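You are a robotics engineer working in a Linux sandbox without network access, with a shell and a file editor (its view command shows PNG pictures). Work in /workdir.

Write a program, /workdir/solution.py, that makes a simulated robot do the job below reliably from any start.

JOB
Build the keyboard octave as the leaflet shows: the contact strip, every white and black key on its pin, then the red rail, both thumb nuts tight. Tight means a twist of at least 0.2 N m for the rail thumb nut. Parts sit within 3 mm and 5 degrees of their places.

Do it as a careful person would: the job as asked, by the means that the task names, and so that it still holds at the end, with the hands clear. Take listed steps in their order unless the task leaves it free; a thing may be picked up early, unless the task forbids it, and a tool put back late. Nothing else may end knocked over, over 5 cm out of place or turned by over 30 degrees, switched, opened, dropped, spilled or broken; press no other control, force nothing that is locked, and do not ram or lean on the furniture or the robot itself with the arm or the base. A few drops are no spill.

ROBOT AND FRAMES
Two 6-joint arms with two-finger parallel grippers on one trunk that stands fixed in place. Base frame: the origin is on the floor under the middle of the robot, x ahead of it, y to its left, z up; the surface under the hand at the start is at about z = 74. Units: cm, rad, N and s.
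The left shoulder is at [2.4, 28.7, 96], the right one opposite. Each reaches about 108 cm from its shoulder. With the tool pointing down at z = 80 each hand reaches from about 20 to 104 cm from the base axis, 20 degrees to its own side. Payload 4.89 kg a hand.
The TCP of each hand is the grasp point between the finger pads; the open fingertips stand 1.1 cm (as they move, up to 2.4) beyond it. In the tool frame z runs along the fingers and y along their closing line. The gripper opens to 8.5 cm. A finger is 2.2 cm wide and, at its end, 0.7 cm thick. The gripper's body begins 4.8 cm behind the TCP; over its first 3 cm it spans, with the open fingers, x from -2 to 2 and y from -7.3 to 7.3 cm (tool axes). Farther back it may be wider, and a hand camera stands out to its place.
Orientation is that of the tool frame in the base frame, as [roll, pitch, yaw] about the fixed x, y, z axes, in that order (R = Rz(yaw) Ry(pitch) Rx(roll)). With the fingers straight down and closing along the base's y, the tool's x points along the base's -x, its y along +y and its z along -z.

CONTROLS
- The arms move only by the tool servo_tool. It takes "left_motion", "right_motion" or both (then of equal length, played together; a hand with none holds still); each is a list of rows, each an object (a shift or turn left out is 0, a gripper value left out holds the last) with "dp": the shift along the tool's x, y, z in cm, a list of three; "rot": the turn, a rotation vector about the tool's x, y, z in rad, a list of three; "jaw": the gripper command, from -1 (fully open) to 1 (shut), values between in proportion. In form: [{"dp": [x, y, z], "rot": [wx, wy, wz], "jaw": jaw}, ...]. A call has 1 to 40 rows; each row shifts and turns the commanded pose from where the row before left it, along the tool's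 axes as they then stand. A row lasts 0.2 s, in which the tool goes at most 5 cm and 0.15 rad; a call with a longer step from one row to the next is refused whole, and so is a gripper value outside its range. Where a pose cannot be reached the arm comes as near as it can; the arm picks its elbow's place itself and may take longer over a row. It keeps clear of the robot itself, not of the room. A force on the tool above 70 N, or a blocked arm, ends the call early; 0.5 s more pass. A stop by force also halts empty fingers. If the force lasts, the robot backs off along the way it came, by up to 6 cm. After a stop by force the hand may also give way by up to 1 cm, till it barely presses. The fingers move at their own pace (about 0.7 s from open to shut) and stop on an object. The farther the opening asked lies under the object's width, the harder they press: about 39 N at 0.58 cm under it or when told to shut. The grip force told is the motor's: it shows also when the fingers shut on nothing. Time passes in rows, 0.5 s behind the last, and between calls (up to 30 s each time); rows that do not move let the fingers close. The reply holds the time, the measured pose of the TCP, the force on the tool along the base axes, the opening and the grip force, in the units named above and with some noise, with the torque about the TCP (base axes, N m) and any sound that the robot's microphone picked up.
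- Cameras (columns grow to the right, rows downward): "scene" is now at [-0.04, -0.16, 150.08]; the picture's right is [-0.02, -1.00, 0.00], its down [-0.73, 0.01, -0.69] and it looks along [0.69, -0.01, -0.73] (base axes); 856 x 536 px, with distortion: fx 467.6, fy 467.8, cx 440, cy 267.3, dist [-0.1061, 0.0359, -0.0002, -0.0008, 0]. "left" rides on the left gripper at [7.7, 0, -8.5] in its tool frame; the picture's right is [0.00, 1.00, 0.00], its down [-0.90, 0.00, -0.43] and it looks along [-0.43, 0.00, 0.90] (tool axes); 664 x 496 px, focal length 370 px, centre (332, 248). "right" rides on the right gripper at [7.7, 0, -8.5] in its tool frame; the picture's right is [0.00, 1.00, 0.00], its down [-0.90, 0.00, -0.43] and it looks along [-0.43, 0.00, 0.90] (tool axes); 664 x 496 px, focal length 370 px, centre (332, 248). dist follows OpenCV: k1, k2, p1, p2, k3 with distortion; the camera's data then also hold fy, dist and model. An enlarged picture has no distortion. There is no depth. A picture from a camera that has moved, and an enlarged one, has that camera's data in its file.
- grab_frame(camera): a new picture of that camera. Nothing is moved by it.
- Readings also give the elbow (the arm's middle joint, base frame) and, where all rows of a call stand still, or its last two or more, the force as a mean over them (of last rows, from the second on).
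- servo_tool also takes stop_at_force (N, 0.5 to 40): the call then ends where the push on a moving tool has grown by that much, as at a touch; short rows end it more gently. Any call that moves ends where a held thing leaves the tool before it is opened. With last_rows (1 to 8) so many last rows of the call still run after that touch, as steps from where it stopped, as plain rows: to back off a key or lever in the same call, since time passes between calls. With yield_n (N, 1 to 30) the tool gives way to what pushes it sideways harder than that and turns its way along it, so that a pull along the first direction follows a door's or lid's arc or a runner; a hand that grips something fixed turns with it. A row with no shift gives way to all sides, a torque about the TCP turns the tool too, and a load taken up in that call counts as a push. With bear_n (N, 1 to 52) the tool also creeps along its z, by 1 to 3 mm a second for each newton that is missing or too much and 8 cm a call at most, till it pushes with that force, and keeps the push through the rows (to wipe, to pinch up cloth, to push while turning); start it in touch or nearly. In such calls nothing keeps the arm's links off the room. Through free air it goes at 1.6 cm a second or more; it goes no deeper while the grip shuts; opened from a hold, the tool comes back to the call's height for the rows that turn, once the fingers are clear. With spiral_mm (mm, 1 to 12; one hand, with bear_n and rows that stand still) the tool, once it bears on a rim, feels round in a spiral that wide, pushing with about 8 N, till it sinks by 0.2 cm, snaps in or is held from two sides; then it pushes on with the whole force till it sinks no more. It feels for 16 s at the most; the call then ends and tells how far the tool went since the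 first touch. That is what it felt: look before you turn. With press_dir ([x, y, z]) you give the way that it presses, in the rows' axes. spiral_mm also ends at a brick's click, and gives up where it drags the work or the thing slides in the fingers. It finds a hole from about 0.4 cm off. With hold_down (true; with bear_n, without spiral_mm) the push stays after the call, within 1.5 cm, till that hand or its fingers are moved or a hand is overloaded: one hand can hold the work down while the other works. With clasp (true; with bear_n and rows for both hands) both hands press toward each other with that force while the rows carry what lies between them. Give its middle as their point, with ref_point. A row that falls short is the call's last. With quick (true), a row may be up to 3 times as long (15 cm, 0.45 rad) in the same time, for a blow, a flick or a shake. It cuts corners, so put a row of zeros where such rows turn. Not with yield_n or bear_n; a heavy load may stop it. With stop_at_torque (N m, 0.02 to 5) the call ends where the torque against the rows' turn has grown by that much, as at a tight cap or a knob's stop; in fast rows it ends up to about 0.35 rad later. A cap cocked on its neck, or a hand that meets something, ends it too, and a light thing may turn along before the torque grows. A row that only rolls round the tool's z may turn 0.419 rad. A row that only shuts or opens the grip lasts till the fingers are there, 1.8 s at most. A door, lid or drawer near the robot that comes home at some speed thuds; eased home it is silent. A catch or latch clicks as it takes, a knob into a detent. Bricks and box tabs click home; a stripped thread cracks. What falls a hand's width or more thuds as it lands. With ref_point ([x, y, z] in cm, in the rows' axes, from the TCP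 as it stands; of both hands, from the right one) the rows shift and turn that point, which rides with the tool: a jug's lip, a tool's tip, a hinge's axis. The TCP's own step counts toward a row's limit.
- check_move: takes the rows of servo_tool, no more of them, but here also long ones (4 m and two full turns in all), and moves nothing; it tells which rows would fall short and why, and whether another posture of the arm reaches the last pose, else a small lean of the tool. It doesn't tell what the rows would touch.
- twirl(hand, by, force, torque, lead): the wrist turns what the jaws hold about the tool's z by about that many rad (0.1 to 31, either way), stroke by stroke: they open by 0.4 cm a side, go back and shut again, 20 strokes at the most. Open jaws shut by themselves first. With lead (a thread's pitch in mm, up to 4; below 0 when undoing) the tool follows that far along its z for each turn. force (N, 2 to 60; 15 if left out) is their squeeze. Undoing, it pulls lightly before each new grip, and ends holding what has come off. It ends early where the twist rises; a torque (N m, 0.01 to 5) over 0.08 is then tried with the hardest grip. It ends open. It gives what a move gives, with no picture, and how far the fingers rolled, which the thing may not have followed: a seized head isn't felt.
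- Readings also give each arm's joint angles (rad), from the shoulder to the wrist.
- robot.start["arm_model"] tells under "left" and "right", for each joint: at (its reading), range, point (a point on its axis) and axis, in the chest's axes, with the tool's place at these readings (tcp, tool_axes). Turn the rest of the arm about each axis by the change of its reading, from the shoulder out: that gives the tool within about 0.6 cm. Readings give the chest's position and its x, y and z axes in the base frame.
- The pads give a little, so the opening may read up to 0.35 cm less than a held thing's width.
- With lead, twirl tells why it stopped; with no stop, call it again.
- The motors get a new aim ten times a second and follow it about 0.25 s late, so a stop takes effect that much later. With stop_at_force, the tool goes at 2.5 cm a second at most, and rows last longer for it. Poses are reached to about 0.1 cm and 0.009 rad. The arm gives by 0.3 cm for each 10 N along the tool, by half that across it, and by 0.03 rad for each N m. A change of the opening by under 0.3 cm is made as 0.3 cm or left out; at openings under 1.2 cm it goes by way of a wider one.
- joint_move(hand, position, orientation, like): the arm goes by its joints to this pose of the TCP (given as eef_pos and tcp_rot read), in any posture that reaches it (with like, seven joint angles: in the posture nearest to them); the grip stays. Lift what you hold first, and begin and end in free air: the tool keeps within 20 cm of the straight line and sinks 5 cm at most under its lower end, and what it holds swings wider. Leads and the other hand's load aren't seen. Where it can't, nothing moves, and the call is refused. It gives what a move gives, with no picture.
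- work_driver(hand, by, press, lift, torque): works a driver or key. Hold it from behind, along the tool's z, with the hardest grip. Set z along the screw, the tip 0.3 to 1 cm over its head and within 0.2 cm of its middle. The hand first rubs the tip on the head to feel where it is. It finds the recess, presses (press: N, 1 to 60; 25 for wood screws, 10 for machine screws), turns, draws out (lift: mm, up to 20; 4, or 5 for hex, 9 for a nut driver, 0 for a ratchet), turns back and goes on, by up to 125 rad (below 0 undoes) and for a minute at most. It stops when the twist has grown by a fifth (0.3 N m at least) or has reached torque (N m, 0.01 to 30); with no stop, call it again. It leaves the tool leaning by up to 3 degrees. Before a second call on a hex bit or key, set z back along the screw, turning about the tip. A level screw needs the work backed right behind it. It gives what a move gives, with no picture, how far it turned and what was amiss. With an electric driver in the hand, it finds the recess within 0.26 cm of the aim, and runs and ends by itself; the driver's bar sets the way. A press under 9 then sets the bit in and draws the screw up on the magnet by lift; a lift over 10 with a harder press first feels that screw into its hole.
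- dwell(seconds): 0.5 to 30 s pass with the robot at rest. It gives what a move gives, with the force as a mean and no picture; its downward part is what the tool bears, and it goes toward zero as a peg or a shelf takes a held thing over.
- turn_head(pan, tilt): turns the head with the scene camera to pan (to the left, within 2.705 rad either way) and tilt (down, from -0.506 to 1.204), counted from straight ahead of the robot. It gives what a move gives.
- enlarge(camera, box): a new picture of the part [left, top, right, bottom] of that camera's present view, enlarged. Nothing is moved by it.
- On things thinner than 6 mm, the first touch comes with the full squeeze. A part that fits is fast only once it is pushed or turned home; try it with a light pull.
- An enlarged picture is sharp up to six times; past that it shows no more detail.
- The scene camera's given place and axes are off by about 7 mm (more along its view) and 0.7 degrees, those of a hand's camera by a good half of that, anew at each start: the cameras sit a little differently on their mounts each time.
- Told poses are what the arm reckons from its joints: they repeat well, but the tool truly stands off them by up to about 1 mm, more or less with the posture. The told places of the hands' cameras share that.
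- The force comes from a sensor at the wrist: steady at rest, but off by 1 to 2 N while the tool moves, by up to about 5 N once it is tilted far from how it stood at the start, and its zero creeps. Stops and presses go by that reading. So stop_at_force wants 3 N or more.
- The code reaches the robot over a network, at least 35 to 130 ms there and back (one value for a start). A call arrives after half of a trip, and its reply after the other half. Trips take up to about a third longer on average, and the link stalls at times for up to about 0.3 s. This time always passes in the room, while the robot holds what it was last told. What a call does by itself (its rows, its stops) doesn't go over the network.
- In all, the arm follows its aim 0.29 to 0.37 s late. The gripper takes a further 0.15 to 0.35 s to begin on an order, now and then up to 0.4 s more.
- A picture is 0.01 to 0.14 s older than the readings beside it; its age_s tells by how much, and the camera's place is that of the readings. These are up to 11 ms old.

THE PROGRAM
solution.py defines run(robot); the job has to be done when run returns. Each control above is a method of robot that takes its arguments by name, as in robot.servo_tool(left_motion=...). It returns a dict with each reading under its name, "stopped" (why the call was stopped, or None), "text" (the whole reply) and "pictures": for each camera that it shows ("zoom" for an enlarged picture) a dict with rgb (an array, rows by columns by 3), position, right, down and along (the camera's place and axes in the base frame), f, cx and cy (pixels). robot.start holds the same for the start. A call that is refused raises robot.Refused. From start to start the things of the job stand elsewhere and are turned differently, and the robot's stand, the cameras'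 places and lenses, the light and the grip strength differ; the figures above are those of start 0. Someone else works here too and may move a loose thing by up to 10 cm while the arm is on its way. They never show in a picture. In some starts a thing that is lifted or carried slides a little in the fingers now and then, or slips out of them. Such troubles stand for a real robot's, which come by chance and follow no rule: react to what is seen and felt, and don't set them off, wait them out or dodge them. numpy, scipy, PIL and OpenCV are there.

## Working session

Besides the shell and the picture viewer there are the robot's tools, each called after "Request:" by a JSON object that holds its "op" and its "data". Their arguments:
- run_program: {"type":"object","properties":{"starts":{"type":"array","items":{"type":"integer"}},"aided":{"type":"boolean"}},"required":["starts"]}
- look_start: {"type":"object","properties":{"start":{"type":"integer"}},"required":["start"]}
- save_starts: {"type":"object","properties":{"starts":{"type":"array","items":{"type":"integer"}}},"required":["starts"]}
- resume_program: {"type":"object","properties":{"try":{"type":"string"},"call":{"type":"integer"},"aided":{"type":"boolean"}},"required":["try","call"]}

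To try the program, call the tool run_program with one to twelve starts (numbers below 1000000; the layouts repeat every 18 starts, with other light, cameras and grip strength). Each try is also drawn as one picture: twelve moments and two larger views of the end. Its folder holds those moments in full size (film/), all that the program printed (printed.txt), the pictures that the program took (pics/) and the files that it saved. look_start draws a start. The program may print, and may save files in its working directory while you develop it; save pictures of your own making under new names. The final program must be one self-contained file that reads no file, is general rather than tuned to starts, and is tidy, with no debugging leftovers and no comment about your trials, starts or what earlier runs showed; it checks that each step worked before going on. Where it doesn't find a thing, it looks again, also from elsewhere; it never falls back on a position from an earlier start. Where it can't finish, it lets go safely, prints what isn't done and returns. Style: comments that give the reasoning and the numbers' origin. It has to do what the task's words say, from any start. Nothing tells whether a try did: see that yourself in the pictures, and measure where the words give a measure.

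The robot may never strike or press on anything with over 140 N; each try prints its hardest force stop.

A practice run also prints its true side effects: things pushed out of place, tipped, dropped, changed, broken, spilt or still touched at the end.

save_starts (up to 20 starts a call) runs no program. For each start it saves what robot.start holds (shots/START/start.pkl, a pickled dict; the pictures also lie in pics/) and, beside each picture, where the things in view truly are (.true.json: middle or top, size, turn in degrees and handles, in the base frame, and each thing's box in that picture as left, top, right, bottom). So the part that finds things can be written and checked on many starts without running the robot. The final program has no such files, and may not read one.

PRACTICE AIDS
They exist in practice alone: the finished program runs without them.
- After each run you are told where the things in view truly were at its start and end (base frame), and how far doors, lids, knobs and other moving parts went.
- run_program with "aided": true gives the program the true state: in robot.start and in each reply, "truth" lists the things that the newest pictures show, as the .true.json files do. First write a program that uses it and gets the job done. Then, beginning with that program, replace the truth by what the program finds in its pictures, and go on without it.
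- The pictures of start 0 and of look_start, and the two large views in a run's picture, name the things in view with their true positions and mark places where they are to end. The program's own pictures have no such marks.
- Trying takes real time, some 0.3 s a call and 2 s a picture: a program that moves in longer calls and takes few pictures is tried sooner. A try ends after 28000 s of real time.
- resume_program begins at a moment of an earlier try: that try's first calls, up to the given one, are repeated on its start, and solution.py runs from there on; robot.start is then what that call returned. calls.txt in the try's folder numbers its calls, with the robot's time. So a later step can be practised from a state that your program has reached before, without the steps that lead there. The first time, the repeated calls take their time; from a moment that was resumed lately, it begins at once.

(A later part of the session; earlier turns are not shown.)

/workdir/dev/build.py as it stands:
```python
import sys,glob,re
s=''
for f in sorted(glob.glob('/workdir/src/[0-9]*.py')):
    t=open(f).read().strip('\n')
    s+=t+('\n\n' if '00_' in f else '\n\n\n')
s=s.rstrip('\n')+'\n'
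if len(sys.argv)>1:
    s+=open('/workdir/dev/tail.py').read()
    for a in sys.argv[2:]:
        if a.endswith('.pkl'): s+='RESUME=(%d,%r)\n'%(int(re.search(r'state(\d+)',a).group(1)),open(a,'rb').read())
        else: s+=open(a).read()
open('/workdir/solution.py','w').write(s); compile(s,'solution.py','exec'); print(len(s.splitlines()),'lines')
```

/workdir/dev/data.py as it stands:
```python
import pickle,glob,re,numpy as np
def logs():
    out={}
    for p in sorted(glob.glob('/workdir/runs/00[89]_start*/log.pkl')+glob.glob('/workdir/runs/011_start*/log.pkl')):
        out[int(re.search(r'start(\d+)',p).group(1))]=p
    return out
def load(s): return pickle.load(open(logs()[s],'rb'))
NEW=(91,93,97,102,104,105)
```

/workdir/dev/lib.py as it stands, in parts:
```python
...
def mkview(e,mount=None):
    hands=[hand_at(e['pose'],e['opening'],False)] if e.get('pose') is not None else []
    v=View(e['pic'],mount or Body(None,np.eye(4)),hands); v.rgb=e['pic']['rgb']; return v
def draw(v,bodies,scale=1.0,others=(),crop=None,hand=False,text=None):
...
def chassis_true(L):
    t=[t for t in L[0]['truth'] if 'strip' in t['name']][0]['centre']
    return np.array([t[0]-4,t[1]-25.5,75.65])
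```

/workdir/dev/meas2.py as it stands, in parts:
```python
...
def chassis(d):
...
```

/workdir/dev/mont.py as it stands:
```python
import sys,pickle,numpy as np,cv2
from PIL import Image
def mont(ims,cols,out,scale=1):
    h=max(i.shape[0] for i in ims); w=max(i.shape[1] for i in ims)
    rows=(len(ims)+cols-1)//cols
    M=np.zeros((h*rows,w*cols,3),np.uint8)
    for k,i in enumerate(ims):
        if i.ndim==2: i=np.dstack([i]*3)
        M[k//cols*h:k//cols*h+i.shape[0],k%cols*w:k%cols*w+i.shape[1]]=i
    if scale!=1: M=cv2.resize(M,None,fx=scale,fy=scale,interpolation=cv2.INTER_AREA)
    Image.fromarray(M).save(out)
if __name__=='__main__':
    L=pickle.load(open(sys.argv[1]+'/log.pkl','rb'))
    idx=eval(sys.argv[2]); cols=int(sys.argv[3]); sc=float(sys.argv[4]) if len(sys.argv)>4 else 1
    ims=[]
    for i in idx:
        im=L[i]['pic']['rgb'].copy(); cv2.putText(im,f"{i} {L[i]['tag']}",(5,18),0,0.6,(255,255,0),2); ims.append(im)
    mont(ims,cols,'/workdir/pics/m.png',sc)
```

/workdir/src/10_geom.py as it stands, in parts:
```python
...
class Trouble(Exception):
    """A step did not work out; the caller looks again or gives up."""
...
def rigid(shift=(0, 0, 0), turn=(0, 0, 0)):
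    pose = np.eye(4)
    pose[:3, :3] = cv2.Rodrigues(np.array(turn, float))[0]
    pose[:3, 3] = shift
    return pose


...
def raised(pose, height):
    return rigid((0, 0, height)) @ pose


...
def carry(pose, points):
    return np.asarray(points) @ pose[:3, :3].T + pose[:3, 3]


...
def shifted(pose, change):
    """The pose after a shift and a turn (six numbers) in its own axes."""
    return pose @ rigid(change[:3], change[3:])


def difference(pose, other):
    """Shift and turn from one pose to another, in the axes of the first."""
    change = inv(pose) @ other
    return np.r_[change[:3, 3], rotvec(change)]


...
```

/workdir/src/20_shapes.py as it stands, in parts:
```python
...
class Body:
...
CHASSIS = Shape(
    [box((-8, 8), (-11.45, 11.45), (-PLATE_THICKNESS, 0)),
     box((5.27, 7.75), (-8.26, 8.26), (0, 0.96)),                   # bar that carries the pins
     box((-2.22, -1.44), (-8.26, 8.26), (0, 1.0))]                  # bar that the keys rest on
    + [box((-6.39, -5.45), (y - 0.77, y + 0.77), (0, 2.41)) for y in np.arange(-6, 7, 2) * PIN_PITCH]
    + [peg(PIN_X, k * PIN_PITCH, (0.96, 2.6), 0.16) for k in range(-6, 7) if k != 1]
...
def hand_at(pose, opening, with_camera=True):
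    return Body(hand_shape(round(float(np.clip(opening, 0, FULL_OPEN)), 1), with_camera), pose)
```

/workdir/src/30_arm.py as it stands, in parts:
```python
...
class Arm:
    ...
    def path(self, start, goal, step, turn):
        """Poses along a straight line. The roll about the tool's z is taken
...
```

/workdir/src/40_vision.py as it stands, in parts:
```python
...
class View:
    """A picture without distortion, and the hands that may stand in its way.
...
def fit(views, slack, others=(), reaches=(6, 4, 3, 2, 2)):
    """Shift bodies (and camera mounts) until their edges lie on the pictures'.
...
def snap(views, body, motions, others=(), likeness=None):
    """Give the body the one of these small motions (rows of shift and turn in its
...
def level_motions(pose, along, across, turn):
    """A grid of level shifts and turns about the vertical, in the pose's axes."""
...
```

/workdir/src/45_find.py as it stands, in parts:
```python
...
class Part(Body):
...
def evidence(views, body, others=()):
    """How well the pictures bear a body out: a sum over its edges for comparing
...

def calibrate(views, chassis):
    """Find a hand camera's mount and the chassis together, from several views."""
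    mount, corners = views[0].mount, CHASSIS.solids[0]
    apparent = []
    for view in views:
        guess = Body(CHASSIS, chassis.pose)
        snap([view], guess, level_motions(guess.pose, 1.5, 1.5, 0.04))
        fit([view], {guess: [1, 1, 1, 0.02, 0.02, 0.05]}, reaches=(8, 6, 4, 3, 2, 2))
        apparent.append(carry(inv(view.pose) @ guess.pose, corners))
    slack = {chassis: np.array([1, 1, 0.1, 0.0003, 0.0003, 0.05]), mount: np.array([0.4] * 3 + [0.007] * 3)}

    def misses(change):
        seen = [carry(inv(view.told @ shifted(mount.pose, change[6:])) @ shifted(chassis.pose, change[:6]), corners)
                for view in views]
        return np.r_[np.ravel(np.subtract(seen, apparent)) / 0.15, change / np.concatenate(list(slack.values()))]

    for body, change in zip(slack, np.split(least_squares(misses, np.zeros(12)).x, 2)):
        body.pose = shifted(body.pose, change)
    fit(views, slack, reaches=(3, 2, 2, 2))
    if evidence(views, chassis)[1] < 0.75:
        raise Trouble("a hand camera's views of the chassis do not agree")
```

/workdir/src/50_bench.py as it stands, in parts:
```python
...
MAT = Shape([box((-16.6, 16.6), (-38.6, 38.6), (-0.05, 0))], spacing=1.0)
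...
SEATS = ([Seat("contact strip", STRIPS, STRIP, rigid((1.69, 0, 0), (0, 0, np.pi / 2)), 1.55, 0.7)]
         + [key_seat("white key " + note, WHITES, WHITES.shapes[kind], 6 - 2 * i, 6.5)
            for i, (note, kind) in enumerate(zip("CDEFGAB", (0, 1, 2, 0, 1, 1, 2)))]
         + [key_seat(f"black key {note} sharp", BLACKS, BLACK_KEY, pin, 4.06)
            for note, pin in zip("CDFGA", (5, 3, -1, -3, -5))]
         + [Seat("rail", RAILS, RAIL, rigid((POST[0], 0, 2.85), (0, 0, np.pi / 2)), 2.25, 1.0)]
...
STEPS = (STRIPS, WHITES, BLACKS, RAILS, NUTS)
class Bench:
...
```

Request:
{"op": "run_program", "data": {"starts": [0,1,5,13], "aided": true}}

```text
start 0: the program crashed; ended at 11 s after 7 calls; force stops 0; side effects: none; picture: runs/012_start0/film.png
truly, at the start (base frame, cm): contact strip middle [85.0, 24.5, 76.6], turned -90.0 degrees; red hinge rail middle [91.0, 24.5, 76.5], turned -90.0 degrees; right notched white key middle [72.0, 32.5, 76.0], turned -87.0 degrees; twice notched white key middle [72.0, -23.5, 76.0], turned -92.0 degrees; left notched white key middle [61.3, 0.1, 75.9], turned 72.0 degrees; right notched white key middle [72.0, -29.0, 76.0], turned -88.0 degrees; twice notched white key middle [72.0, 27.0, 76.0], turned -92.0 degrees; twice notched white key middle [67.5, -12.2, 76.0], turned 177.0 degrees; left notched white key middle [63.8, 9.7, 76.0], turned -89.0 degrees; loose black key middle [96.1, -35.0, 76.5], turned -86.0 degrees; loose black key middle [79.1, -44.3, 75.4], turned 49.0 degrees; loose black key middle [59.8, -27.7, 75.4], turned -174.0 degrees; loose black key middle [90.1, -20.1, 76.5], turned 26.0 degrees; loose black key middle [94.5, -42.5, 76.2], turned 33.0 degrees;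 rail thumb nut middle [69.0, -35.5, 75.7], turned -90.0 degrees; rail thumb nut middle [76.0, -35.5, 75.7], turned -90.0 degrees
truly, at the end (base frame, cm): contact strip middle [85.0, 24.5, 76.6], turned -90.0 degrees; red hinge rail middle [91.0, 24.5, 76.5], turned -90.0 degrees; right notched white key middle [72.0, 32.5, 76.0], turned -87.0 degrees; twice notched white key middle [72.0, -23.5, 76.0], turned -92.0 degrees; left notched white key middle [61.3, 0.1, 75.9], turned 72.0 degrees; right notched white key middle [72.0, -29.0, 76.0], turned -88.0 degrees; twice notched white key middle [72.0, 27.0, 76.0], turned -92.0 degrees; twice notched white key middle [67.5, -12.2, 76.0], turned 177.0 degrees; left notched white key middle [63.8, 9.7, 76.0], turned -89.0 degrees; loose black key middle [96.1, -35.0, 76.5], turned -86.0 degrees; loose black key middle [79.1, -44.3, 75.4], turned 49.0 degrees; loose black key middle [59.8, -27.7, 75.4], turned -174.0 degrees; loose black key middle [90.1, -20.1, 76.5], turned 26.0 degrees; loose black key middle [94.5, -42.5, 76.2], turned 33.0 degrees; rail thumb nut middle [69.0, -35.5, 75.7], turned -90.0 degrees; rail thumb nut middle [76.0, -35.5, 75.7], turned -90.0 degrees
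Traceback (most recent call last):
  File "solution.py", line 1604, in run
    try: _run(P)
         ~~~~^^^
  File "solution.py", line 1493, in run
    job.build()
    ~~~~~~~~~^^
  File "solution.py", line 1483, in build
    step()
    ~~~~^^
  File "solution.py", line 1542, in g
    r=f(s,*a,**k); return r
  File "solution.py", line 1164, in find_bench
    views = [self.hand_view(arm, seen[:3, 3], 29, yaw, [aside], lean) for yaw, aside, lean in angles]
             ~~~~~~~~~~~~~~^^^^^^^^^^^^^^^^^^^^^^^^^^^^^^^^^^^^^^^^^^
  File "solution.py", line 1148, in hand_view
    return arm.look()
           ~~~~~~~~^^
  File "solution.py", line 293, in look
    picture = self.note(self.robot.grab_frame(camera=self.name))["pictures"][self.name]
              ~~~~~~~~~^^^^^^^^^^^^^^^^^^^^^^^^^^^^^^^^^^^^^^^^^
  File "solution.py", line 281, in note
    self.pose = rigid(reply[self.name + "_eef_pos"],
                      ~~~~~^^^^^^^^^^^^^^^^^^^^^^^^
KeyError: 'left_eef_pos'

start 1: the program crashed; ended at 10 s after 7 calls; force stops 0; side effects: none; picture: runs/012_start1/film.png
truly, at the start (base frame, cm): contact strip middle [85.0, 39.5, 76.6], turned -90.0 degrees; red hinge rail middle [91.0, 39.5, 76.5], turned -90.0 degrees; right notched white key middle [72.0, 47.5, 76.0], turned -87.0 degrees; twice notched white key middle [72.0, -8.5, 76.0], turned -92.0 degrees; left notched white key middle [72.0, 31.0, 76.0], turned -93.0 degrees; right notched white key middle [72.0, -14.0, 76.0], turned -88.0 degrees; twice notched white key middle [72.0, 42.0, 76.0], turned -92.0 degrees; twice notched white key middle [57.8, 5.1, 75.0], turned 78.0 degrees; left notched white key middle [72.0, 36.5, 76.0], turned -88.0 degrees; loose black key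 middle [75.4, -1.7, 76.5], turned -68.0 degrees; loose black key middle [91.5, -4.0, 76.5], turned 135.0 degrees; loose black key middle [87.5, -25.1, 76.6], turned 11.0 degrees; loose black key middle [94.0, -22.1, 76.5], turned -164.0 degrees; loose black key middle [76.8, -28.2, 75.4], turned -71.0 degrees; rail thumb nut middle [69.0, -20.5, 75.7], turned -90.0 degrees; rail thumb nut middle [76.0, -20.5, 75.7], turned -90.0 degrees
truly, at the end (base frame, cm): contact strip middle [85.0, 39.5, 76.6], turned -90.0 degrees; red hinge rail middle [91.0, 39.5, 76.5], turned -90.0 degrees; right notched white key middle [72.0, 47.5, 76.0], turned -87.0 degrees; twice notched white key middle [72.0, -8.5, 76.0], turned -92.0 degrees; left notched white key middle [72.0, 31.0, 76.0], turned -93.0 degrees; right notched white key middle [72.0, -14.0, 76.0], turned -88.0 degrees; twice notched white key middle [72.0, 42.0, 76.0], turned -92.0 degrees; twice notched white key middle [57.8, 5.1, 75.0], turned 78.0 degrees; left notched white key middle [72.0, 36.5, 76.0], turned -88.0 degrees; loose black key middle [75.4, -1.7, 76.5], turned -68.0 degrees; loose black key middle [91.5, -4.0, 76.5], turned 135.0 degrees; loose black key middle [87.5, -25.1, 76.6], turned 11.0 degrees; loose black key middle [94.0, -22.1, 76.5], turned -164.0 degrees; loose black key middle [76.8, -28.2, 75.4], turned -71.0 degrees; rail thumb nut middle [69.0, -20.5, 75.7], turned -90.0 degrees; rail thumb nut middle [76.0, -20.5, 75.7], turned -90.0 degrees
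Traceback (most recent call last):
  File "solution.py", line 1604, in run
    try: _run(P)
         ~~~~^^^
  File "solution.py", line 1493, in run
    job.build()
    ~~~~~~~~~^^
  File "solution.py", line 1483, in build
    step()
    ~~~~^^
  File "solution.py", line 1542, in g
    r=f(s,*a,**k); return r
  File "solution.py", line 1164, in find_bench
    views = [self.hand_view(arm, seen[:3, 3], 29, yaw, [aside], lean) for yaw, aside, lean in angles]
             ~~~~~~~~~~~~~~^^^^^^^^^^^^^^^^^^^^^^^^^^^^^^^^^^^^^^^^^^
  File "solution.py", line 1148, in hand_view
    return arm.look()
           ~~~~~~~~^^
  File "solution.py", line 293, in look
    picture = self.note(self.robot.grab_frame(camera=self.name))["pictures"][self.name]
              ~~~~~~~~~^^^^^^^^^^^^^^^^^^^^^^^^^^^^^^^^^^^^^^^^^
  File "solution.py", line 281, in note
    self.pose = rigid(reply[self.name + "_eef_pos"],
                      ~~~~~^^^^^^^^^^^^^^^^^^^^^^^^
KeyError: 'left_eef_pos'

start 5: the program crashed; ended at 10 s after 7 calls; force stops 0; side effects: none; picture: runs/012_start5/film.png
truly, at the start (base frame, cm): contact strip middle [90.0, 34.5, 76.6], turned -90.0 degrees; red hinge rail middle [96.0, 34.5, 76.5], turned -90.0 degrees; right notched white key middle [77.0, 42.5, 76.0], turned -87.0 degrees; twice notched white key middle [77.0, -13.5, 76.0], turned -92.0 degrees; left notched white key middle [79.4, 26.4, 76.0], turned -105.0 degrees; right notched white key middle [77.0, -19.0, 76.0], turned -88.0 degrees; twice notched white key middle [77.0, 37.0, 76.0], turned -92.0 degrees; twice notched white key middle [70.0, -3.0, 76.0], turned -17.0 degrees; left notched white key middle [65.7, 8.1, 75.8], turned 87.0 degrees; loose black key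 middle [97.5, -9.0, 76.5], turned 95.0 degrees; loose black key middle [73.0, -33.2, 75.4], turned -70.0 degrees; loose black key middle [104.2, -20.6, 75.4], turned -170.0 degrees; loose black key middle [86.7, -31.9, 75.4], turned 84.0 degrees; loose black key middle [93.5, -18.2, 76.5], turned 35.0 degrees; rail thumb nut middle [74.0, -25.5, 75.7], turned -90.0 degrees; rail thumb nut middle [81.0, -25.5, 75.7], turned -90.0 degrees
truly, at the end (base frame, cm): contact strip middle [90.0, 34.5, 76.6], turned -90.0 degrees; red hinge rail middle [96.0, 34.5, 76.5], turned -90.0 degrees; right notched white key middle [77.0, 42.5, 76.0], turned -87.0 degrees; twice notched white key middle [77.0, -13.5, 76.0], turned -92.0 degrees; left notched white key middle [79.4, 26.4, 76.0], turned -105.0 degrees; right notched white key middle [77.0, -19.0, 76.0], turned -88.0 degrees; twice notched white key middle [77.0, 37.0, 76.0], turned -92.0 degrees; twice notched white key middle [70.0, -3.0, 76.0], turned -17.0 degrees; left notched white key middle [65.7, 8.1, 75.8], turned 87.0 degrees; loose black key middle [97.5, -9.0, 76.5], turned 95.0 degrees; loose black key middle [73.0, -33.2, 75.4], turned -70.0 degrees; loose black key middle [104.2, -20.6, 75.4], turned -170.0 degrees; loose black key middle [86.7, -31.9, 75.4], turned 84.0 degrees; loose black key middle [93.5, -18.2, 76.5], turned 35.0 degrees; rail thumb nut middle [74.0, -25.5, 75.7], turned -90.0 degrees; rail thumb nut middle [81.0, -25.5, 75.7], turned -90.0 degrees
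Traceback (most recent call last):
  File "solution.py", line 1604, in run
    try: _run(P)
         ~~~~^^^
  File "solution.py", line 1493, in run
    job.build()
    ~~~~~~~~~^^
  File "solution.py", line 1483, in build
    step()
    ~~~~^^
  File "solution.py", line 1542, in g
    r=f(s,*a,**k); return r
  File "solution.py", line 1164, in find_bench
    views = [self.hand_view(arm, seen[:3, 3], 29, yaw, [aside], lean) for yaw, aside, lean in angles]
             ~~~~~~~~~~~~~~^^^^^^^^^^^^^^^^^^^^^^^^^^^^^^^^^^^^^^^^^^
  File "solution.py", line 1148, in hand_view
    return arm.look()
           ~~~~~~~~^^
  File "solution.py", line 293, in look
    picture = self.note(self.robot.grab_frame(camera=self.name))["pictures"][self.name]
              ~~~~~~~~~^^^^^^^^^^^^^^^^^^^^^^^^^^^^^^^^^^^^^^^^^
  File "solution.py", line 281, in note
    self.pose = rigid(reply[self.name + "_eef_pos"],
                      ~~~~~^^^^^^^^^^^^^^^^^^^^^^^^
KeyError: 'left_eef_pos'

start 13: the program crashed; ended at 11 s after 7 calls; force stops 0; side effects: none; picture: runs/012_start13/film.png
truly, at the start (base frame, cm): contact strip middle [85.0, 34.5, 76.6], turned -90.0 degrees; red hinge rail middle [91.0, 34.5, 76.5], turned -90.0 degrees; right notched white key middle [72.0, 42.5, 76.0], turned -87.0 degrees; twice notched white key middle [72.0, -13.5, 76.0], turned -92.0 degrees; left notched white key middle [62.5, 26.3, 76.0], turned -108.0 degrees; right notched white key middle [72.0, -19.0, 76.0], turned -88.0 degrees; twice notched white key middle [72.0, 37.0, 76.0], turned -92.0 degrees; twice notched white key middle [60.0, 7.8, 75.8], turned -122.0 degrees; left notched white key middle [70.9, 50.3, 74.9], turned 87.0 degrees; loose black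 key middle [59.9, -19.5, 75.4], turned -16.0 degrees; loose black key middle [94.2, -7.0, 76.5], turned -172.0 degrees; loose black key middle [78.5, -32.2, 75.4], turned -93.0 degrees; loose black key middle [90.7, -34.8, 75.4], turned -88.0 degrees; loose black key middle [94.8, -26.3, 76.5], turned 1.0 degrees; rail thumb nut middle [69.0, -25.5, 75.7], turned -90.0 degrees; rail thumb nut middle [76.0, -25.5, 75.7], turned -90.0 degrees
truly, at the end (base frame, cm): contact strip middle [85.0, 34.5, 76.6], turned -90.0 degrees; red hinge rail middle [91.0, 34.5, 76.5], turned -90.0 degrees; right notched white key middle [72.0, 42.5, 76.0], turned -87.0 degrees; twice notched white key middle [72.0, -13.5, 76.0], turned -92.0 degrees; left notched white key middle [62.5, 26.3, 76.0], turned -108.0 degrees; right notched white key middle [72.0, -19.0, 76.0], turned -88.0 degrees; twice notched white key middle [72.0, 37.0, 76.0], turned -92.0 degrees; twice notched white key middle [60.0, 7.8, 75.8], turned -122.0 degrees; left notched white key middle [70.9, 50.3, 74.9], turned 87.0 degrees; loose black key middle [59.9, -19.5, 75.4], turned -16.0 degrees; loose black key middle [94.2, -7.0, 76.5], turned -172.0 degrees; loose black key middle [78.5, -32.2, 75.4], turned -93.0 degrees; loose black key middle [90.7, -34.8, 75.4], turned -88.0 degrees; loose black key middle [94.8, -26.3, 76.5], turned 1.0 degrees; rail thumb nut middle [69.0, -25.5, 75.7], turned -90.0 degrees; rail thumb nut middle [76.0, -25.5, 75.7], turned -90.0 degrees
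Traceback (most recent call last):
  File "solution.py", line 1604, in run
    try: _run(P)
         ~~~~^^^
  File "solution.py", line 1493, in run
    job.build()
    ~~~~~~~~~^^
  File "solution.py", line 1483, in build
    step()
    ~~~~^^
  File "solution.py", line 1542, in g
    r=f(s,*a,**k); return r
  File "solution.py", line 1164, in find_bench
    views = [self.hand_view(arm, seen[:3, 3], 29, yaw, [aside], lean) for yaw, aside, lean in angles]
             ~~~~~~~~~~~~~~^^^^^^^^^^^^^^^^^^^^^^^^^^^^^^^^^^^^^^^^^^
  File "solution.py", line 1148, in hand_view
    return arm.look()
           ~~~~~~~~^^
  File "solution.py", line 293, in look
    picture = self.note(self.robot.grab_frame(camera=self.name))["pictures"][self.name]
              ~~~~~~~~~^^^^^^^^^^^^^^^^^^^^^^^^^^^^^^^^^^^^^^^^^
  File "solution.py", line 281, in note
    self.pose = rigid(reply[self.name + "_eef_pos"],
                      ~~~~~^^^^^^^^^^^^^^^^^^^^^^^^
KeyError: 'left_eef_pos'
```

```bash
cd /workdir && sed -i 's/picture = self.note(self.robot.grab_frame(camera=self.name))\["pictures"\]\[self.name\]/picture = self.robot.grab_frame(camera=self.name)["pictures"][self.name]/' src/30_arm.py && python dev/build.py dev && cat runs/012_start0/trace.txt; python - <<'E'
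import pickle
for c in pickle.load(open('/workdir/runs/012_start0/calls.pkl','rb')): print(c[0],c[1],list(c[3].keys()) if c[0] in(1,4,5) else '', c[3].get('clock'))
print(c[3])
E
```

```text
1606 lines
[7 11] bench [79.49 -0.82 75.65] -0.006 [77.48 -0.69 75.05] [array([0., 0., 0., 0., 0., 0.]), array([0., 0., 0., 0., 0., 0.])]
[7 11] END
1 turn_head ['stopped', 'text', 'clock', 'left_eef_pos', 'left_tcp_rot', 'left_force', 'left_ft_torque', 'left_grip_width', 'left_finger_force', 'left_joint angles', 'left_elbow', 'right_eef_pos', 'right_tcp_rot', 'right_force', 'right_ft_torque', 'right_grip_width', 'right_finger_force', 'right_joint angles', 'right_elbow', 'chest position', 'chest axes', 'head pan, tilt'] 1.1
2 servo_tool  3.9
3 servo_tool  6.0
4 grab_frame ['stopped', 'text', 'taken'] None
5 enlarge ['stopped', 'text', '1.13 times; it has an f, cx and cy of its own'] None
6 servo_tool  10.6
7 grab_frame  None
{'stopped': None, 'text': 'taken', 'taken': ''}
```

Request:
{"op": "run_program", "data": {"starts": [0], "aided": true}}

```text
start 0: the program ran to its end; ended at 272 s after 153 calls; force stops 0; side effects: none; picture: runs/013_start0/film.png
truly, at the start (base frame, cm): contact strip middle [85.0, 24.5, 76.6], turned -90.0 degrees; red hinge rail middle [91.0, 24.5, 76.5], turned -90.0 degrees; right notched white key middle [72.0, 32.5, 76.0], turned -87.0 degrees; twice notched white key middle [72.0, -23.5, 76.0], turned -92.0 degrees; left notched white key middle [61.3, 0.1, 75.9], turned 72.0 degrees; right notched white key middle [72.0, -29.0, 76.0], turned -88.0 degrees; twice notched white key middle [72.0, 27.0, 76.0], turned -92.0 degrees; twice notched white key middle [67.5, -12.2, 76.0], turned 177.0 degrees;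 left notched white key middle [63.8, 9.7, 76.0], turned -89.0 degrees; loose black key middle [96.1, -35.0, 76.5], turned -86.0 degrees; loose black key middle [79.1, -44.3, 75.4], turned 49.0 degrees; loose black key middle [59.8, -27.7, 75.4], turned -174.0 degrees; loose black key middle [90.1, -20.1, 76.5], turned 26.0 degrees; loose black key middle [94.5, -42.5, 76.2], turned 33.0 degrees; rail thumb nut middle [69.0, -35.5, 75.7], turned -90.0 degrees; rail thumb nut middle [76.0, -35.5, 75.7], turned -90.0 degrees
truly, at the end (base frame, cm): contact strip middle [85.0, 24.5, 76.6], turned -90.0 degrees; red hinge rail middle [91.0, 24.5, 76.5], turned -90.0 degrees; right notched white key middle [72.0, 32.5, 76.0], turned -87.0 degrees; twice notched white key middle [72.0, -23.5, 76.0], turned -92.0 degrees; left notched white key middle [61.3, 0.1, 75.9], turned 72.0 degrees; right notched white key middle [72.0, -29.0, 76.0], turned -88.0 degrees; twice notched white key middle [72.0, 27.0, 76.0], turned -92.0 degrees; twice notched white key middle [67.5, -12.2, 76.0], turned 177.0 degrees; left notched white key middle [63.8, 9.7, 76.0], turned -89.0 degrees; loose black key middle [96.1, -35.0, 76.5], turned -86.0 degrees; loose black key middle [79.1, -44.3, 75.4], turned 49.0 degrees; loose black key middle [59.8, -27.7, 75.4], turned -174.0 degrees; loose black key middle [90.1, -20.1, 76.5], turned 26.0 degrees; loose black key middle [94.5, -42.5, 76.2], turned 33.0 degrees; rail thumb nut middle [69.0, -35.5, 75.7], turned -90.0 degrees; rail thumb nut middle [76.0, -35.5, 75.7], turned -90.0 degrees
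Trying again: a contact strip is not where it was
Trying again: a contact strip is not where it was
Trying again: a contact strip is not where it was
Trying again: a contact strip is not where it was
Trying again: a contact strip is not where it was
Trying again: a contact strip is not where it was
Trying again: a contact strip is not where it was
Not done: contact strip, white key C, white key D, white key E, white key F, white key G, white key A, white key B, black key C sharp, black key D sharp, black key F sharp, black key G sharp, black key A sharp, rail, left thumb nut, right thumb nut
```

```bash
cd /workdir && cut -c1-260 runs/013_start0/trace.txt | head -40; ls runs/013_start0 | tr '\n' ' '
```

```text
[22 34] bench [81.04 -1.11 75.59] 0.000 [78.83 -1.32 74.99] [array([-0.45, -0.15, -0.22, -0.42, -0.84, -0.08]), array([-0.24, -0.22,  1.04, -0.12,  0.01, -0.25])]
[22 34] state saved; filled 0
[22 34] survey contact strip
[29 44] inspect black key [ 77.83 -42.82] -> [('black key0 [ 79.   -44.43  75.4 ] h139 r0 p-0', 'true loose black  [79.1, -44.3, 75.4] yaw49.0 tilt0')]
[33 49] inspect black key [ 93.08 -41.57] -> [('black key0 [ 94.43 -42.57  76.11] h123 r0 p8', 'true loose black  [94.5, -42.5, 76.2] yaw33.0 tilt9')]
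[37 55] inspect thumb nut [ 75.58 -35.07] -> [('thumb nut0 [ 75.96 -35.6   75.65] h0 r0 p0', 'true rail thumb n [76.0, -35.5, 75.7] yaw-90.0 tilt0')]
[41 59] inspect thumb nut [ 68.83 -35.07] -> [('thumb nut0 [ 68.95 -35.58  75.64] h-2 r0 p-0', 'true rail thumb n [69.0, -35.5, 75.7] yaw-90.0 tilt0')]
[45 64] inspect black key [ 95.58 -34.32] -> [('black key0 [ 96.1  -35.13  76.45] h4 r0 p0', 'true loose black  [96.1, -35.0, 76.5] yaw-86.0 tilt0')]
[49 70] inspect white key [ 72.83 -28.57] -> [('white key0 [ 71.95 -29.1   75.9 ] h2 r0 p0', 'true right notche [72.0, -29.0, 76.0] yaw-88.0 tilt0')]
[53 79] inspect black key [ 59.58 -27.32] -> [('black key0 [ 59.78 -27.74  75.39] h-84 r0 p0', 'true loose black  [59.8, -27.7, 75.4] yaw-174.0 tilt0')]
[57 85] inspect white key [ 72.83 -23.57] -> [('white key1 [ 71.97 -23.6   75.89] h-2 r0 p0', 'true twice notche [72.0, -23.5, 76.0] yaw-92.0 tilt0')]
[61 94] inspect black key [ 89.58 -19.82] -> [('black key0 [ 90.09 -20.14  76.45] h116 r0 p0', 'true loose black  [90.1, -20.1, 76.5] yaw26.0 tilt0')]
[65 102] inspect white key [ 68.08 -12.57] -> [('white key1 [ 67.5  -12.26  75.89] h-93 r0 p0', 'true twice notche [67.5, -12.2, 76.0] yaw177.0 tilt0')]
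[70 115] inspect white key [62.33  0.18] -> [('white key2 [60.62 -0.02 76.79] h161 r0 p-8', 'true left notched [61.3, 0.1, 75.9] yaw72.0 tilt8')]
[74 123] inspect white key [64.58  9.43] -> [('white key2 [63.26  9.25 76.9 ] h1 r0 p-0', 'true left notched [63.8, 9.7, 76.0] yaw-89.0 tilt0')]
[78 132] inspect rail [91.33 24.18] -> [('rail0 [90.52 25.28 77.71] h90 r0 p-0', 'true red hinge ra [91.0, 24.5, 76.5] yaw-90.0 tilt0')]
[82 137] inspect contact strip [84.83 24.18] -> [('contact strip0 [84.59 25.1  77.3 ] h90 r0 p-0', 'true contact stri [85.0, 24.5, 76.6] yaw-90.0 tilt0')]
[86 143] inspect white key [72.58 26.68] -> [('white key1 [71.46 26.58 76.89] h-2 r0 p-0', 'true twice notche [72.0, 27.0, 76.0] yaw-92.0 tilt0')]
[90 151] inspect white key [72.58 32.43] -> [('white key0 [71.47 32.05 76.9 ] h3 r0 p0', 'true right notche [72.0, 32.5, 76.0] yaw-87.0 tilt0')]
[90 151]  missing [0, 0, 0, 0, 0] mat [78.99 -1.07 74.97]
[90 151] take contact strip0 [84.59 25.1  77.3 ] h90 r0 p-0 l x0.0 z-0.05 lean0.00 fl0 sl0.00 pl0.60 w2.00
[92 158]   ! take a contact strip is not where it was
[92 158]   took: refit [ 0.8  -0.63 -0.    0.   -0.16 -0.  ] open 3.19 off [ 0.87  0.61 -4.96 -0.2   0.05 -0.05] true contact stri [85.0, 24.5, 76.6] yaw-90.0 tilt0
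[92 158] recover
[96 163] state saved; filled 0
[96 163] survey contact strip
[100 171] inspect contact strip [85.22 25.9 ] -> [('contact strip0 [84.54 24.96 77.31] h90 r0 p-0', 'true contact stri [85.0, 24.5, 76.6] yaw-90.0 tilt0')]
[100 171]  missing [0, 0, 0, 0, 0] mat [78.99 -1.07 74.97]
[100 171] take contact strip0 [84.54 24.96 77.31] h90 r0 p-0 l x0.0 z-0.05 lean0.00 fl0 sl0.00 pl0.60 w2.00
[102 177]   ! take a contact strip is not where it was
[102 177]   took: refit [ 0.84 -0.67 -0.    0.01 -0.18  0.04] open 3.19 off [ 0.69  0.59 -5.01  0.21  0.07  0.15] true contact stri [85.0, 24.5, 76.6] yaw-90.0 tilt0
[102 177] recover
[106 182] state saved; filled 0
[106 182] survey contact strip
[110 189] inspect contact strip [85.2 25.8] -> [('contact strip0 [84.57 25.9  77.37] h90 r0 p-0', 'true contact stri [85.0, 24.5, 76.6] yaw-90.0 tilt0')]
[110 189]  missing [0, 0, 0, 0, 0] mat [78.99 -1.07 74.97]
[110 189] take contact strip0 [84.57 25.9  77.37] h90 r0 p-0 l x0.0 z-0.05 lean0.00 fl0 sl0.00 pl0.60 w2.00
[112 195]   ! take a contact strip is not where it was
[112 195]   took: refit [ 1.19 -0.62 -0.    0.   -0.12  0.02] open 3.19 off [ 1.15  0.61 -5.07  0.32 -0.05  0.14] true contact stri [85.0, 24.5, 76.6] yaw-90.0 tilt0
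[112 195] recover
calls.pkl calls.txt film film.png o005_bench.jpg o029_insp.jpg o033_insp.jpg o037_insp.jpg o041_insp.jpg o045_insp.jpg o049_insp.jpg o053_insp.jpg o057_insp.jpg o061_insp.jpg o065_insp.jpg o070_insp.jpg o074_insp.jpg o078_insp.jpg o082_insp.jpg o086_insp.jpg o090_insp.jpg o092_take.jpg o100_insp.jpg o102_take.jpg o110_insp.jpg o112_take.jpg o120_insp.jpg o122_take.jpg o130_insp.jpg o132_take.jpg o140_insp.jpg o142_take.jpg o150_insp.jpg o152_take.jpg pics printed.txt solution.py state022.pkl state096.pkl state106.pkl state116.pkl state126.pkl state136.pkl state146.pkl trace.txt 
```

```bash
cd /workdir && ls runs/013_start0/pics | head -30; cat runs/013_start0/pics/007_left.json; head -30 runs/013_start0/calls.txt | cut -c1-150; cat dev/t_cal.py
```

```text
000_left.json
000_left.png
000_right.json
000_right.png
000_scene.json
000_scene.png
005_scene.json
005_scene.png
006_zoom.json
006_zoom.png
008_left.json
008_left.png
011_left.json
011_left.png
013_left.json
013_left.png
016_left.json
016_left.png
020_right.json
020_right.png
022_right.json
022_right.png
024_right.json
024_right.png
027_right.json
027_right.png
029_scene.json
029_scene.png
030_zoom.json
030_zoom.png
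1 1.1 s turn_head
2 3.9 s servo_tool
3 6.0 s servo_tool
4 6.1 s grab_frame
5 6.2 s enlarge
6 10.6 s servo_tool
7 10.7 s grab_frame
8 12.6 s servo_tool
9 12.7 s grab_frame
10 15.2 s servo_tool
11 15.3 s grab_frame
12 18.6 s servo_tool
13 18.6 s grab_frame
14 22.5 s servo_tool
15 25.8 s servo_tool
16 25.9 s grab_frame
17 27.8 s servo_tool
18 27.9 s grab_frame
19 30.4 s servo_tool
20 30.5 s grab_frame
21 33.8 s servo_tool
22 33.9 s grab_frame
23 37.8 s servo_tool
24 37.8 s grab_frame
25 37.9 s enlarge
26 41.9 s servo_tool
27 41.9 s grab_frame
28 44.1 s servo_tool
29 44.1 s grab_frame
30 47.6 s servo_tool
exec(open('/workdir/dev/lib.py').read())
out={}
for s in logs():
    L=load(s); C=chassis_true(L)
    for h in ('left','right'):
        m=Body(None,np.eye(4)); V=[mkview(e,m) for e in L if e['tag']=='calib' and e['hand']==h]
        ch=Body(CHASSIS,rigid(C+[.3,-.3,0])); t=time.time()
        calibrate(V,ch)
        r=np.concatenate([l.offsets(2)[0][l.offsets(2)[1]>0] for l in outlines(V,[ch])])
        print(s,h[0],difference(rigid(C),ch.pose)*[1,1,1,57,57,57],difference(np.eye(4),m.pose)*[1,1,1,57,57,57],np.round(evidence(V,ch)[1],2),np.median(abs(r)).round(2),round(time.time()-t,1))
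        out[s,h]=(m.pose,ch.pose)
pickle.dump(out,open('/workdir/dev/cal.pkl','wb'))cat: runs/013_start0/pics/007_left.json: No such file or directory
```

```bash
cd /workdir && cat runs/013_start0/pics/008_left.json | tr -d '\n '; echo; cat > dev/rp.py <<'E'
# replay helpers: views of a run by call number
import json,os
class Run:
    def __init__(s,name):
        s.d=d=name if '/' in name else '/workdir/runs/'+name
        s.calls=pickle.load(open(d+'/calls.pkl','rb'))
        files=[f for f in sorted(glob.glob(d+'/pics/*.png'),key=lambda f:int(os.path.basename(f).split('_')[0])) if not os.path.basename(f).startswith('000')]
        shots=[c for c in s.calls if c[1] in('grab_frame','enlarge')]
        files=files[-len(shots):]
        s.file={c[0]:f for c,f in zip(shots,files)}; s.cam={c[0]:c[2]['camera'] for c in shots}
    def state(s,n=None):
        fs=sorted(glob.glob(s.d+'/state*.pkl'),key=lambda f:int(f.split('state')[-1][:-4])); fs=[f for f in fs if n is None or int(f.split('state')[-1][:-4])<=n] or fs[:1]
        return pickle.load(open(fs[-1],'rb'))
    def bench(s,n=None):
        d=s.state(n); B=Bench(Body(CHASSIS,d['chassis']),Body(MAT,d['mat']))
        B.loose=[Part(STEPS[f].shapes[k],p,STEPS[f]) for p,f,k in d['loose']]; B.filled=[SEATS[i] for i in d['filled']]
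        return B
    def reading(s,n): return [c[3] for c in s.calls if c[0]<=n and 'left_eef_pos' in c[3]][-1]
    def pose(s,n,h):
        r=s.reading(n); return rigid(r[h+'_eef_pos'],Rotation.from_euler('xyz',r[h+'_tcp_rot']).as_rotvec()),r[h+'_grip_width']
    def view(s,n,mount=None):
        f=s.file[n]; p=json.load(open(f[:-4]+'.json')); p['rgb']=cv2.imread(f)[...,::-1].copy(); h=s.cam[n]
        if mount is None:
            d=s.state(n); mount=Body(None,d['head'] if h=='scene' else d['mounts'][h=='right'])
        hands=[hand_at(*s.pose(n,a)) for a in('left','right')] if h=='scene' else [hand_at(s.pose(n,h)[0],s.pose(n,h)[1]+.05,False)]
        v=View(p,mount,hands); v.rgb=p['rgb']; return v
E
echo "exec(open('/workdir/dev/rp.py').read())" >> dev/lib.py
cat > dev/t_c2.py <<'E'
exec(open('/workdir/dev/lib.py').read())
R=Run('013_start0'); C=np.array([81,-1,75.65])
for start in ([79.49,-.82,75.65],C):
  for ns in ((7,9,11,13),(16,18,20,22)):
    m=Body(None,np.eye(4)); V=[R.view(n,m) for n in ns]; ch=Body(CHASSIS,rigid(start))
    calibrate(V,ch); print(ch.pose[:3,3],difference(np.eye(4),m.pose)*[1,1,1,57,57,57],[np.round(evidence([v],ch),2) for v in V])
    if ns[0]==7 and start is not C: cv2.imwrite('/tmp/a.png',mont([draw(v,[ch],1.2) for v in V],2)[...,::-1]) if 0 else None; ims=[draw(v,[ch],1.2) for v in V]
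cv2.imwrite('/tmp/a.png',np.vstack([np.hstack(ims[:2]),np.hstack(ims[2:])])[...,::-1])
E
OMP_NUM_THREADS=1 python dev/t_c2.py
```

```text
{"position":[70.64,-9.2,101.87],"right":[-0.0001,0.9989,-0.0463],"down":[0.8616,0.0236,0.5071],"along":[0.5076,-0.0398,-0.8606],"f":369.6,"cx":332.0,"cy":248.0,"age_s":0.093}
[81.043 -1.045 75.607] [-0.374  0.126  0.939  0.002 -0.264  0.037] [array([1725.67,    0.99]), array([1597.76,    0.98]), array([1209.13,    0.97]), array([1375.11,    0.96])]
[80.916 -1.089 75.756] [ 0.229 -0.107  0.445 -0.108 -0.989 -0.432] [array([1149.22,    0.89]), array([710.93,   0.73]), array([647.75,   0.65]), array([1077.55,    0.83])]
[81.048 -1.044 75.593] [-0.399  0.118  0.959 -0.002 -0.214  0.052] [array([1737.92,    0.99]), array([1604.17,    0.98]), array([1209.68,    0.98]), array([1374.44,    0.97])]
[81.055 -1.129 75.542] [-0.278 -0.174  1.074 -0.028  0.015 -0.24 ] [array([1629.05,    0.98]), array([1515.22,    0.95]), array([1205.01,    0.96]), array([1491.64,    0.96])]
```

```bash
cd /workdir && python - <<'E'
p='src/45_find.py'; s=open(p).read()
a=s.index("def calibrate"); 
s=s[:a]+'''def calibrate(views, chassis):
    """Find a hand camera's mount and the chassis together, from several views."""
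    mount, corners = views[0].mount, CHASSIS.solids[0]
    apparent = []
    for view in views:
        # The errors of two cameras add up to as much as 2.5 cm, also in distance.
        guesses = [Body(CHASSIS, raised(chassis.pose, height)) for height in (-1, 0, 1)]
        for guess in guesses:
            snap([view], guess, level_motions(guess.pose, 2.5, 2.5, 0.04))
            snap([view], guess, level_motions(guess.pose, 0.6, 0.6, 0.02))
            fit([view], {guess: [1, 1, 1, 0.02, 0.02, 0.05]}, reaches=(6, 4, 3, 2, 2))
        best = max(guesses, key=lambda guess: evidence([view], guess)[0])
        apparent.append(carry(inv(view.pose) @ best.pose, corners))
    slack = {chassis: np.array([1, 1, 0.1, 0.0003, 0.0003, 0.05]), mount: np.array([0.4] * 3 + [0.007] * 3)}

    def misses(change):
        seen = [carry(inv(view.told @ shifted(mount.pose, change[6:])) @ shifted(chassis.pose, change[:6]), corners)
                for view in views]
        return np.r_[np.ravel(np.subtract(seen, apparent)) / 0.15, change / np.concatenate(list(slack.values()))]

    for body, change in zip(slack, np.split(least_squares(misses, np.zeros(12), loss="soft_l1").x, 2)):
        body.pose = shifted(body.pose, change)
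    fit(views, slack, reaches=(4, 3, 2, 2, 2, 2))
    if min(evidence([view], chassis)[1] for view in views) < 0.8:
        raise Trouble("a hand camera's views of the chassis do not agree")
'''
open(p,'w').write(s)
E
cat > dev/t_c3.py <<'E'
exec(open('/workdir/dev/lib.py').read())
rng=np.random.default_rng(int(sys.argv[1])); h=sys.argv[2]
sets=[]
R=Run('013_start0'); m=Body(None,np.eye(4)); sets.append((0,[R.view(n,m) for n in ((7,9,11,13) if h=='left' else (16,18,20,22))],np.array([81,-1,75.65])))
def gen():
    yield sets[0]
    for s in logs():
        L=load(s); m=Body(None,np.eye(4)); yield s,[mkview(e,m) for e in L if e['tag']=='calib' and e['hand']==h],chassis_true(L)
for s,V,C in gen():
    a=rng.uniform(0,6.28); ch=Body(CHASSIS,rigid(C+[1.8*np.cos(a),1.8*np.sin(a),0],(0,0,rng.normal()*.012))); t=time.time()
    try: calibrate(V,ch)
    except Trouble: print('FAIL',end=' ')
    print(s,h[0],len(V),difference(rigid(C),ch.pose)[:3].round(2),(difference(np.eye(4),V[0].mount.pose)*[1,1,1,57,57,57]).round(2),np.round([evidence([v],ch)[1] for v in V],2),round(time.time()-t,1),flush=True)
E
(OMP_NUM_THREADS=1 python dev/t_c3.py 1 left > /tmp/c1.txt 2>&1 &); OMP_NUM_THREADS=1 python dev/t_c3.py 2 right > /tmp/c2.txt; sleep 3; cat /tmp/c1.txt /tmp/c2.txt
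```

```text
0 l 4 [ 0.05 -0.04 -0.06] [-0.4   0.12  0.96 -0.   -0.21  0.05] [0.99 0.98 0.98 0.98] 3.8
19 l 4 [ 0.12 -0.11 -0.02] [ 0.05 -0.06  0.38  0.38 -0.03 -0.21] [0.96 0.97 0.98 0.9 ] 3.9
23 l 4 [ 0.02 -0.11  0.05] [ 0.41  0.05  0.29  0.26 -0.22 -0.31] [0.94 0.96 0.96 0.87] 3.3
32 l 4 [0.01 0.07 0.02] [ 0.26  0.31  0.48  0.31  0.26 -0.31] [0.95 0.91 0.95 0.88] 3.0
36 l 4 [-0.03 -0.15  0.01] [-0.17  0.09  0.01  0.19  0.75 -0.32] [0.97 0.96 0.95 0.9 ] 3.2
40 l 4 [-0.03  0.01  0.07] [ 0.2  -0.46 -0.13 -0.01  0.1  -0.34] [0.89 0.87 0.89 0.85] 3.3
44 l 4 [ 0.16  0.12 -0.1 ] [-0.3  -0.29 -0.72  0.42  0.35 -0.15] [0.98 0.97 0.98 0.9 ] 2.8
47 l 4 [0.14 0.1  0.14] [ 0.27 -0.45 -0.77  0.39  0.23  0.05] [0.99 0.97 0.98 0.92] 3.0
51 l 4 [0.03 0.13 0.06] [-0.   -0.12  0.6  -0.01  0.45 -0.44] [0.93 0.93 0.94 0.87] 3.5
56 l 4 [ 0.09 -0.12  0.06] [-0.33  0.55  0.53  0.1   0.18  0.15] [0.91 0.92 0.91 0.86] 2.8
60 l 4 [ 0.09 -0.1   0.1 ] [-0.51  0.1  -0.2   0.01  0.28 -0.08] [0.95 0.98 0.97 0.91] 2.9
66 l 4 [ 0.15 -0.07  0.01] [ 0.58  0.02  0.43  0.14  0.08 -0.18] [0.96 0.94 0.95 0.89] 3.0
75 l 4 [-0.04  0.05 -0.01] [ 0.1  -0.2   0.07 -0.08  0.08 -0.6 ] [0.95 0.95 0.94 0.9 ] 3.4
79 l 4 [-0.1   0.04  0.  ] [-0.37 -0.1   0.23  0.3  -0.15  0.14] [0.92 0.93 0.93 0.87] 3.3
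102 l 4 [0.   0.07 0.04] [-0.14  0.05 -0.5  -0.37  0.01  0.13] [0.95 0.98 0.96 0.98] 3.5
104 l 4 [-0.02 -0.13  0.07] [-0.26 -0.08 -0.16 -0.03 -0.07  0.  ] [0.99 0.98 0.98 0.95] 3.1
105 l 4 [-0.06 -0.16  0.02] [-0.08 -0.26  0.11 -0.41  0.14 -0.21] [0.93 0.93 0.93 0.9 ] 3.3
91 l 4 [-0.01  0.03 -0.  ] [-0.04  0.43  0.41  0.18 -0.02 -0.45] [0.97 0.93 0.96 0.93] 3.4
93 l 4 [-0.01  0.01  0.07] [ 0.25 -0.6   0.4  -0.09  0.24 -0.21] [0.98 0.97 0.97 0.88] 3.4
97 l 4 [ 0.09  0.09 -0.04] [ 0.26  0.01 -0.04  0.11  0.21  0.15] [0.97 0.96 0.96 0.94] 3.9
0 r 4 [ 0.05 -0.12 -0.12] [-0.25 -0.22  1.1  -0.09  0.   -0.25] [0.98 0.95 0.97 0.95] 3.2
19 r 4 [ 0.03 -0.16 -0.2 ] [-0.11  0.05 -0.44 -0.23 -0.27 -0.37] [0.98 0.97 0.97 0.91] 3.4
23 r 4 [-0.11 -0.01 -0.09] [ 0.28 -0.31  0.69 -0.01 -0.55 -0.8 ] [0.99 0.99 0.99 0.95] 3.1
32 r 4 [-0.05  0.05 -0.02] [-0.27 -0.3   0.73  0.01 -0.27  0.27] [0.95 0.93 0.96 0.9 ] 3.9
36 r 4 [-0.01 -0.05 -0.16] [-0.44  0.37  0.22 -0.64  0.26 -0.02] [0.84 0.86 0.87 0.86] 3.3
40 r 4 [ 0.12  0.14 -0.01] [-0.1  -0.15 -0.05  0.11 -0.13  0.57] [0.93 0.94 0.95 0.91] 2.9
44 r 4 [ 0.15 -0.03 -0.19] [-0.11 -0.34  0.38  0.22 -0.16 -0.12] [0.9  0.93 0.95 0.88] 3.1
47 r 4 [ 0.17  0.01 -0.15] [ 0.02  0.06 -0.02  0.05 -0.    0.1 ] [0.92 0.91 0.93 0.88] 2.9
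51 r 4 [ 0.01  0.2  -0.11] [-0.01 -0.01  1.    0.12 -0.25  0.06] [0.91 0.9  0.95 0.84] 2.8
56 r 4 [-0.03 -0.07  0.03] [-0.41  0.11 -0.48  0.08 -0.09  0.07] [0.92 0.96 0.96 0.94] 3.6
60 r 4 [ 0.05 -0.2  -0.06] [ 0.27  0.4   0.17  0.22 -0.36  0.33] [0.93 0.95 0.95 0.91] 3.2
66 r 4 [ 0.02 -0.1  -0.04] [-0.1   0.41 -0.06 -0.4   0.02 -0.33] [0.92 0.94 0.96 0.92] 3.1
75 r 4 [ 0.09  0.08 -0.1 ] [-0.    0.08  0.42  0.07 -0.08 -0.33] [0.94 0.94 0.94 0.93] 3.4
79 r 4 [-0.02  0.14 -0.1 ] [-0.03 -0.24 -0.55  0.28 -0.04 -0.08] [0.9  0.89 0.88 0.88] 3.5
102 r 4 [ 0.15 -0.1   0.06] [ 0.35  0.03 -0.11 -0.11 -0.33  0.28] [0.96 0.94 0.96 0.96] 3.7
104 r 4 [-0.13 -0.05  0.03] [-0.3  -0.21 -0.36 -0.44  0.2   0.3 ] [0.97 0.94 0.94 0.92] 3.1
105 r 4 [-0.13  0.04  0.06] [ 0.13  0.19 -0.08  0.1  -0.05  0.09] [0.99 0.96 0.98 0.92] 3.2
91 r 4 [ 0.07  0.04 -0.02] [-0.03  0.32  0.01 -0.61  0.01 -0.1 ] [0.93 0.89 0.89 0.87] 2.9
93 r 4 [0.06 0.19 0.1 ] [ 0.37 -0.25  0.29  0.07 -0.16  0.12] [0.98 0.97 0.97 0.95] 3.3
97 r 4 [ 0.11  0.08 -0.11] [ 0.01  0.16 -0.49  0.11 -0.05  0.19] [0.97 0.88 0.94 0.92] 2.9
```

```bash
cd /workdir && python - <<'E'
p='src/45_find.py'; s=open(p).read()
s=s.replace("    apparent = []\n","    mount.pose, apparent = np.eye(4), []\n").replace("for view in views) < 0.8:","for view in views) < 0.77:")
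open(p,'w').write(s)
E
python dev/build.py dev
```

```text
1610 lines
```

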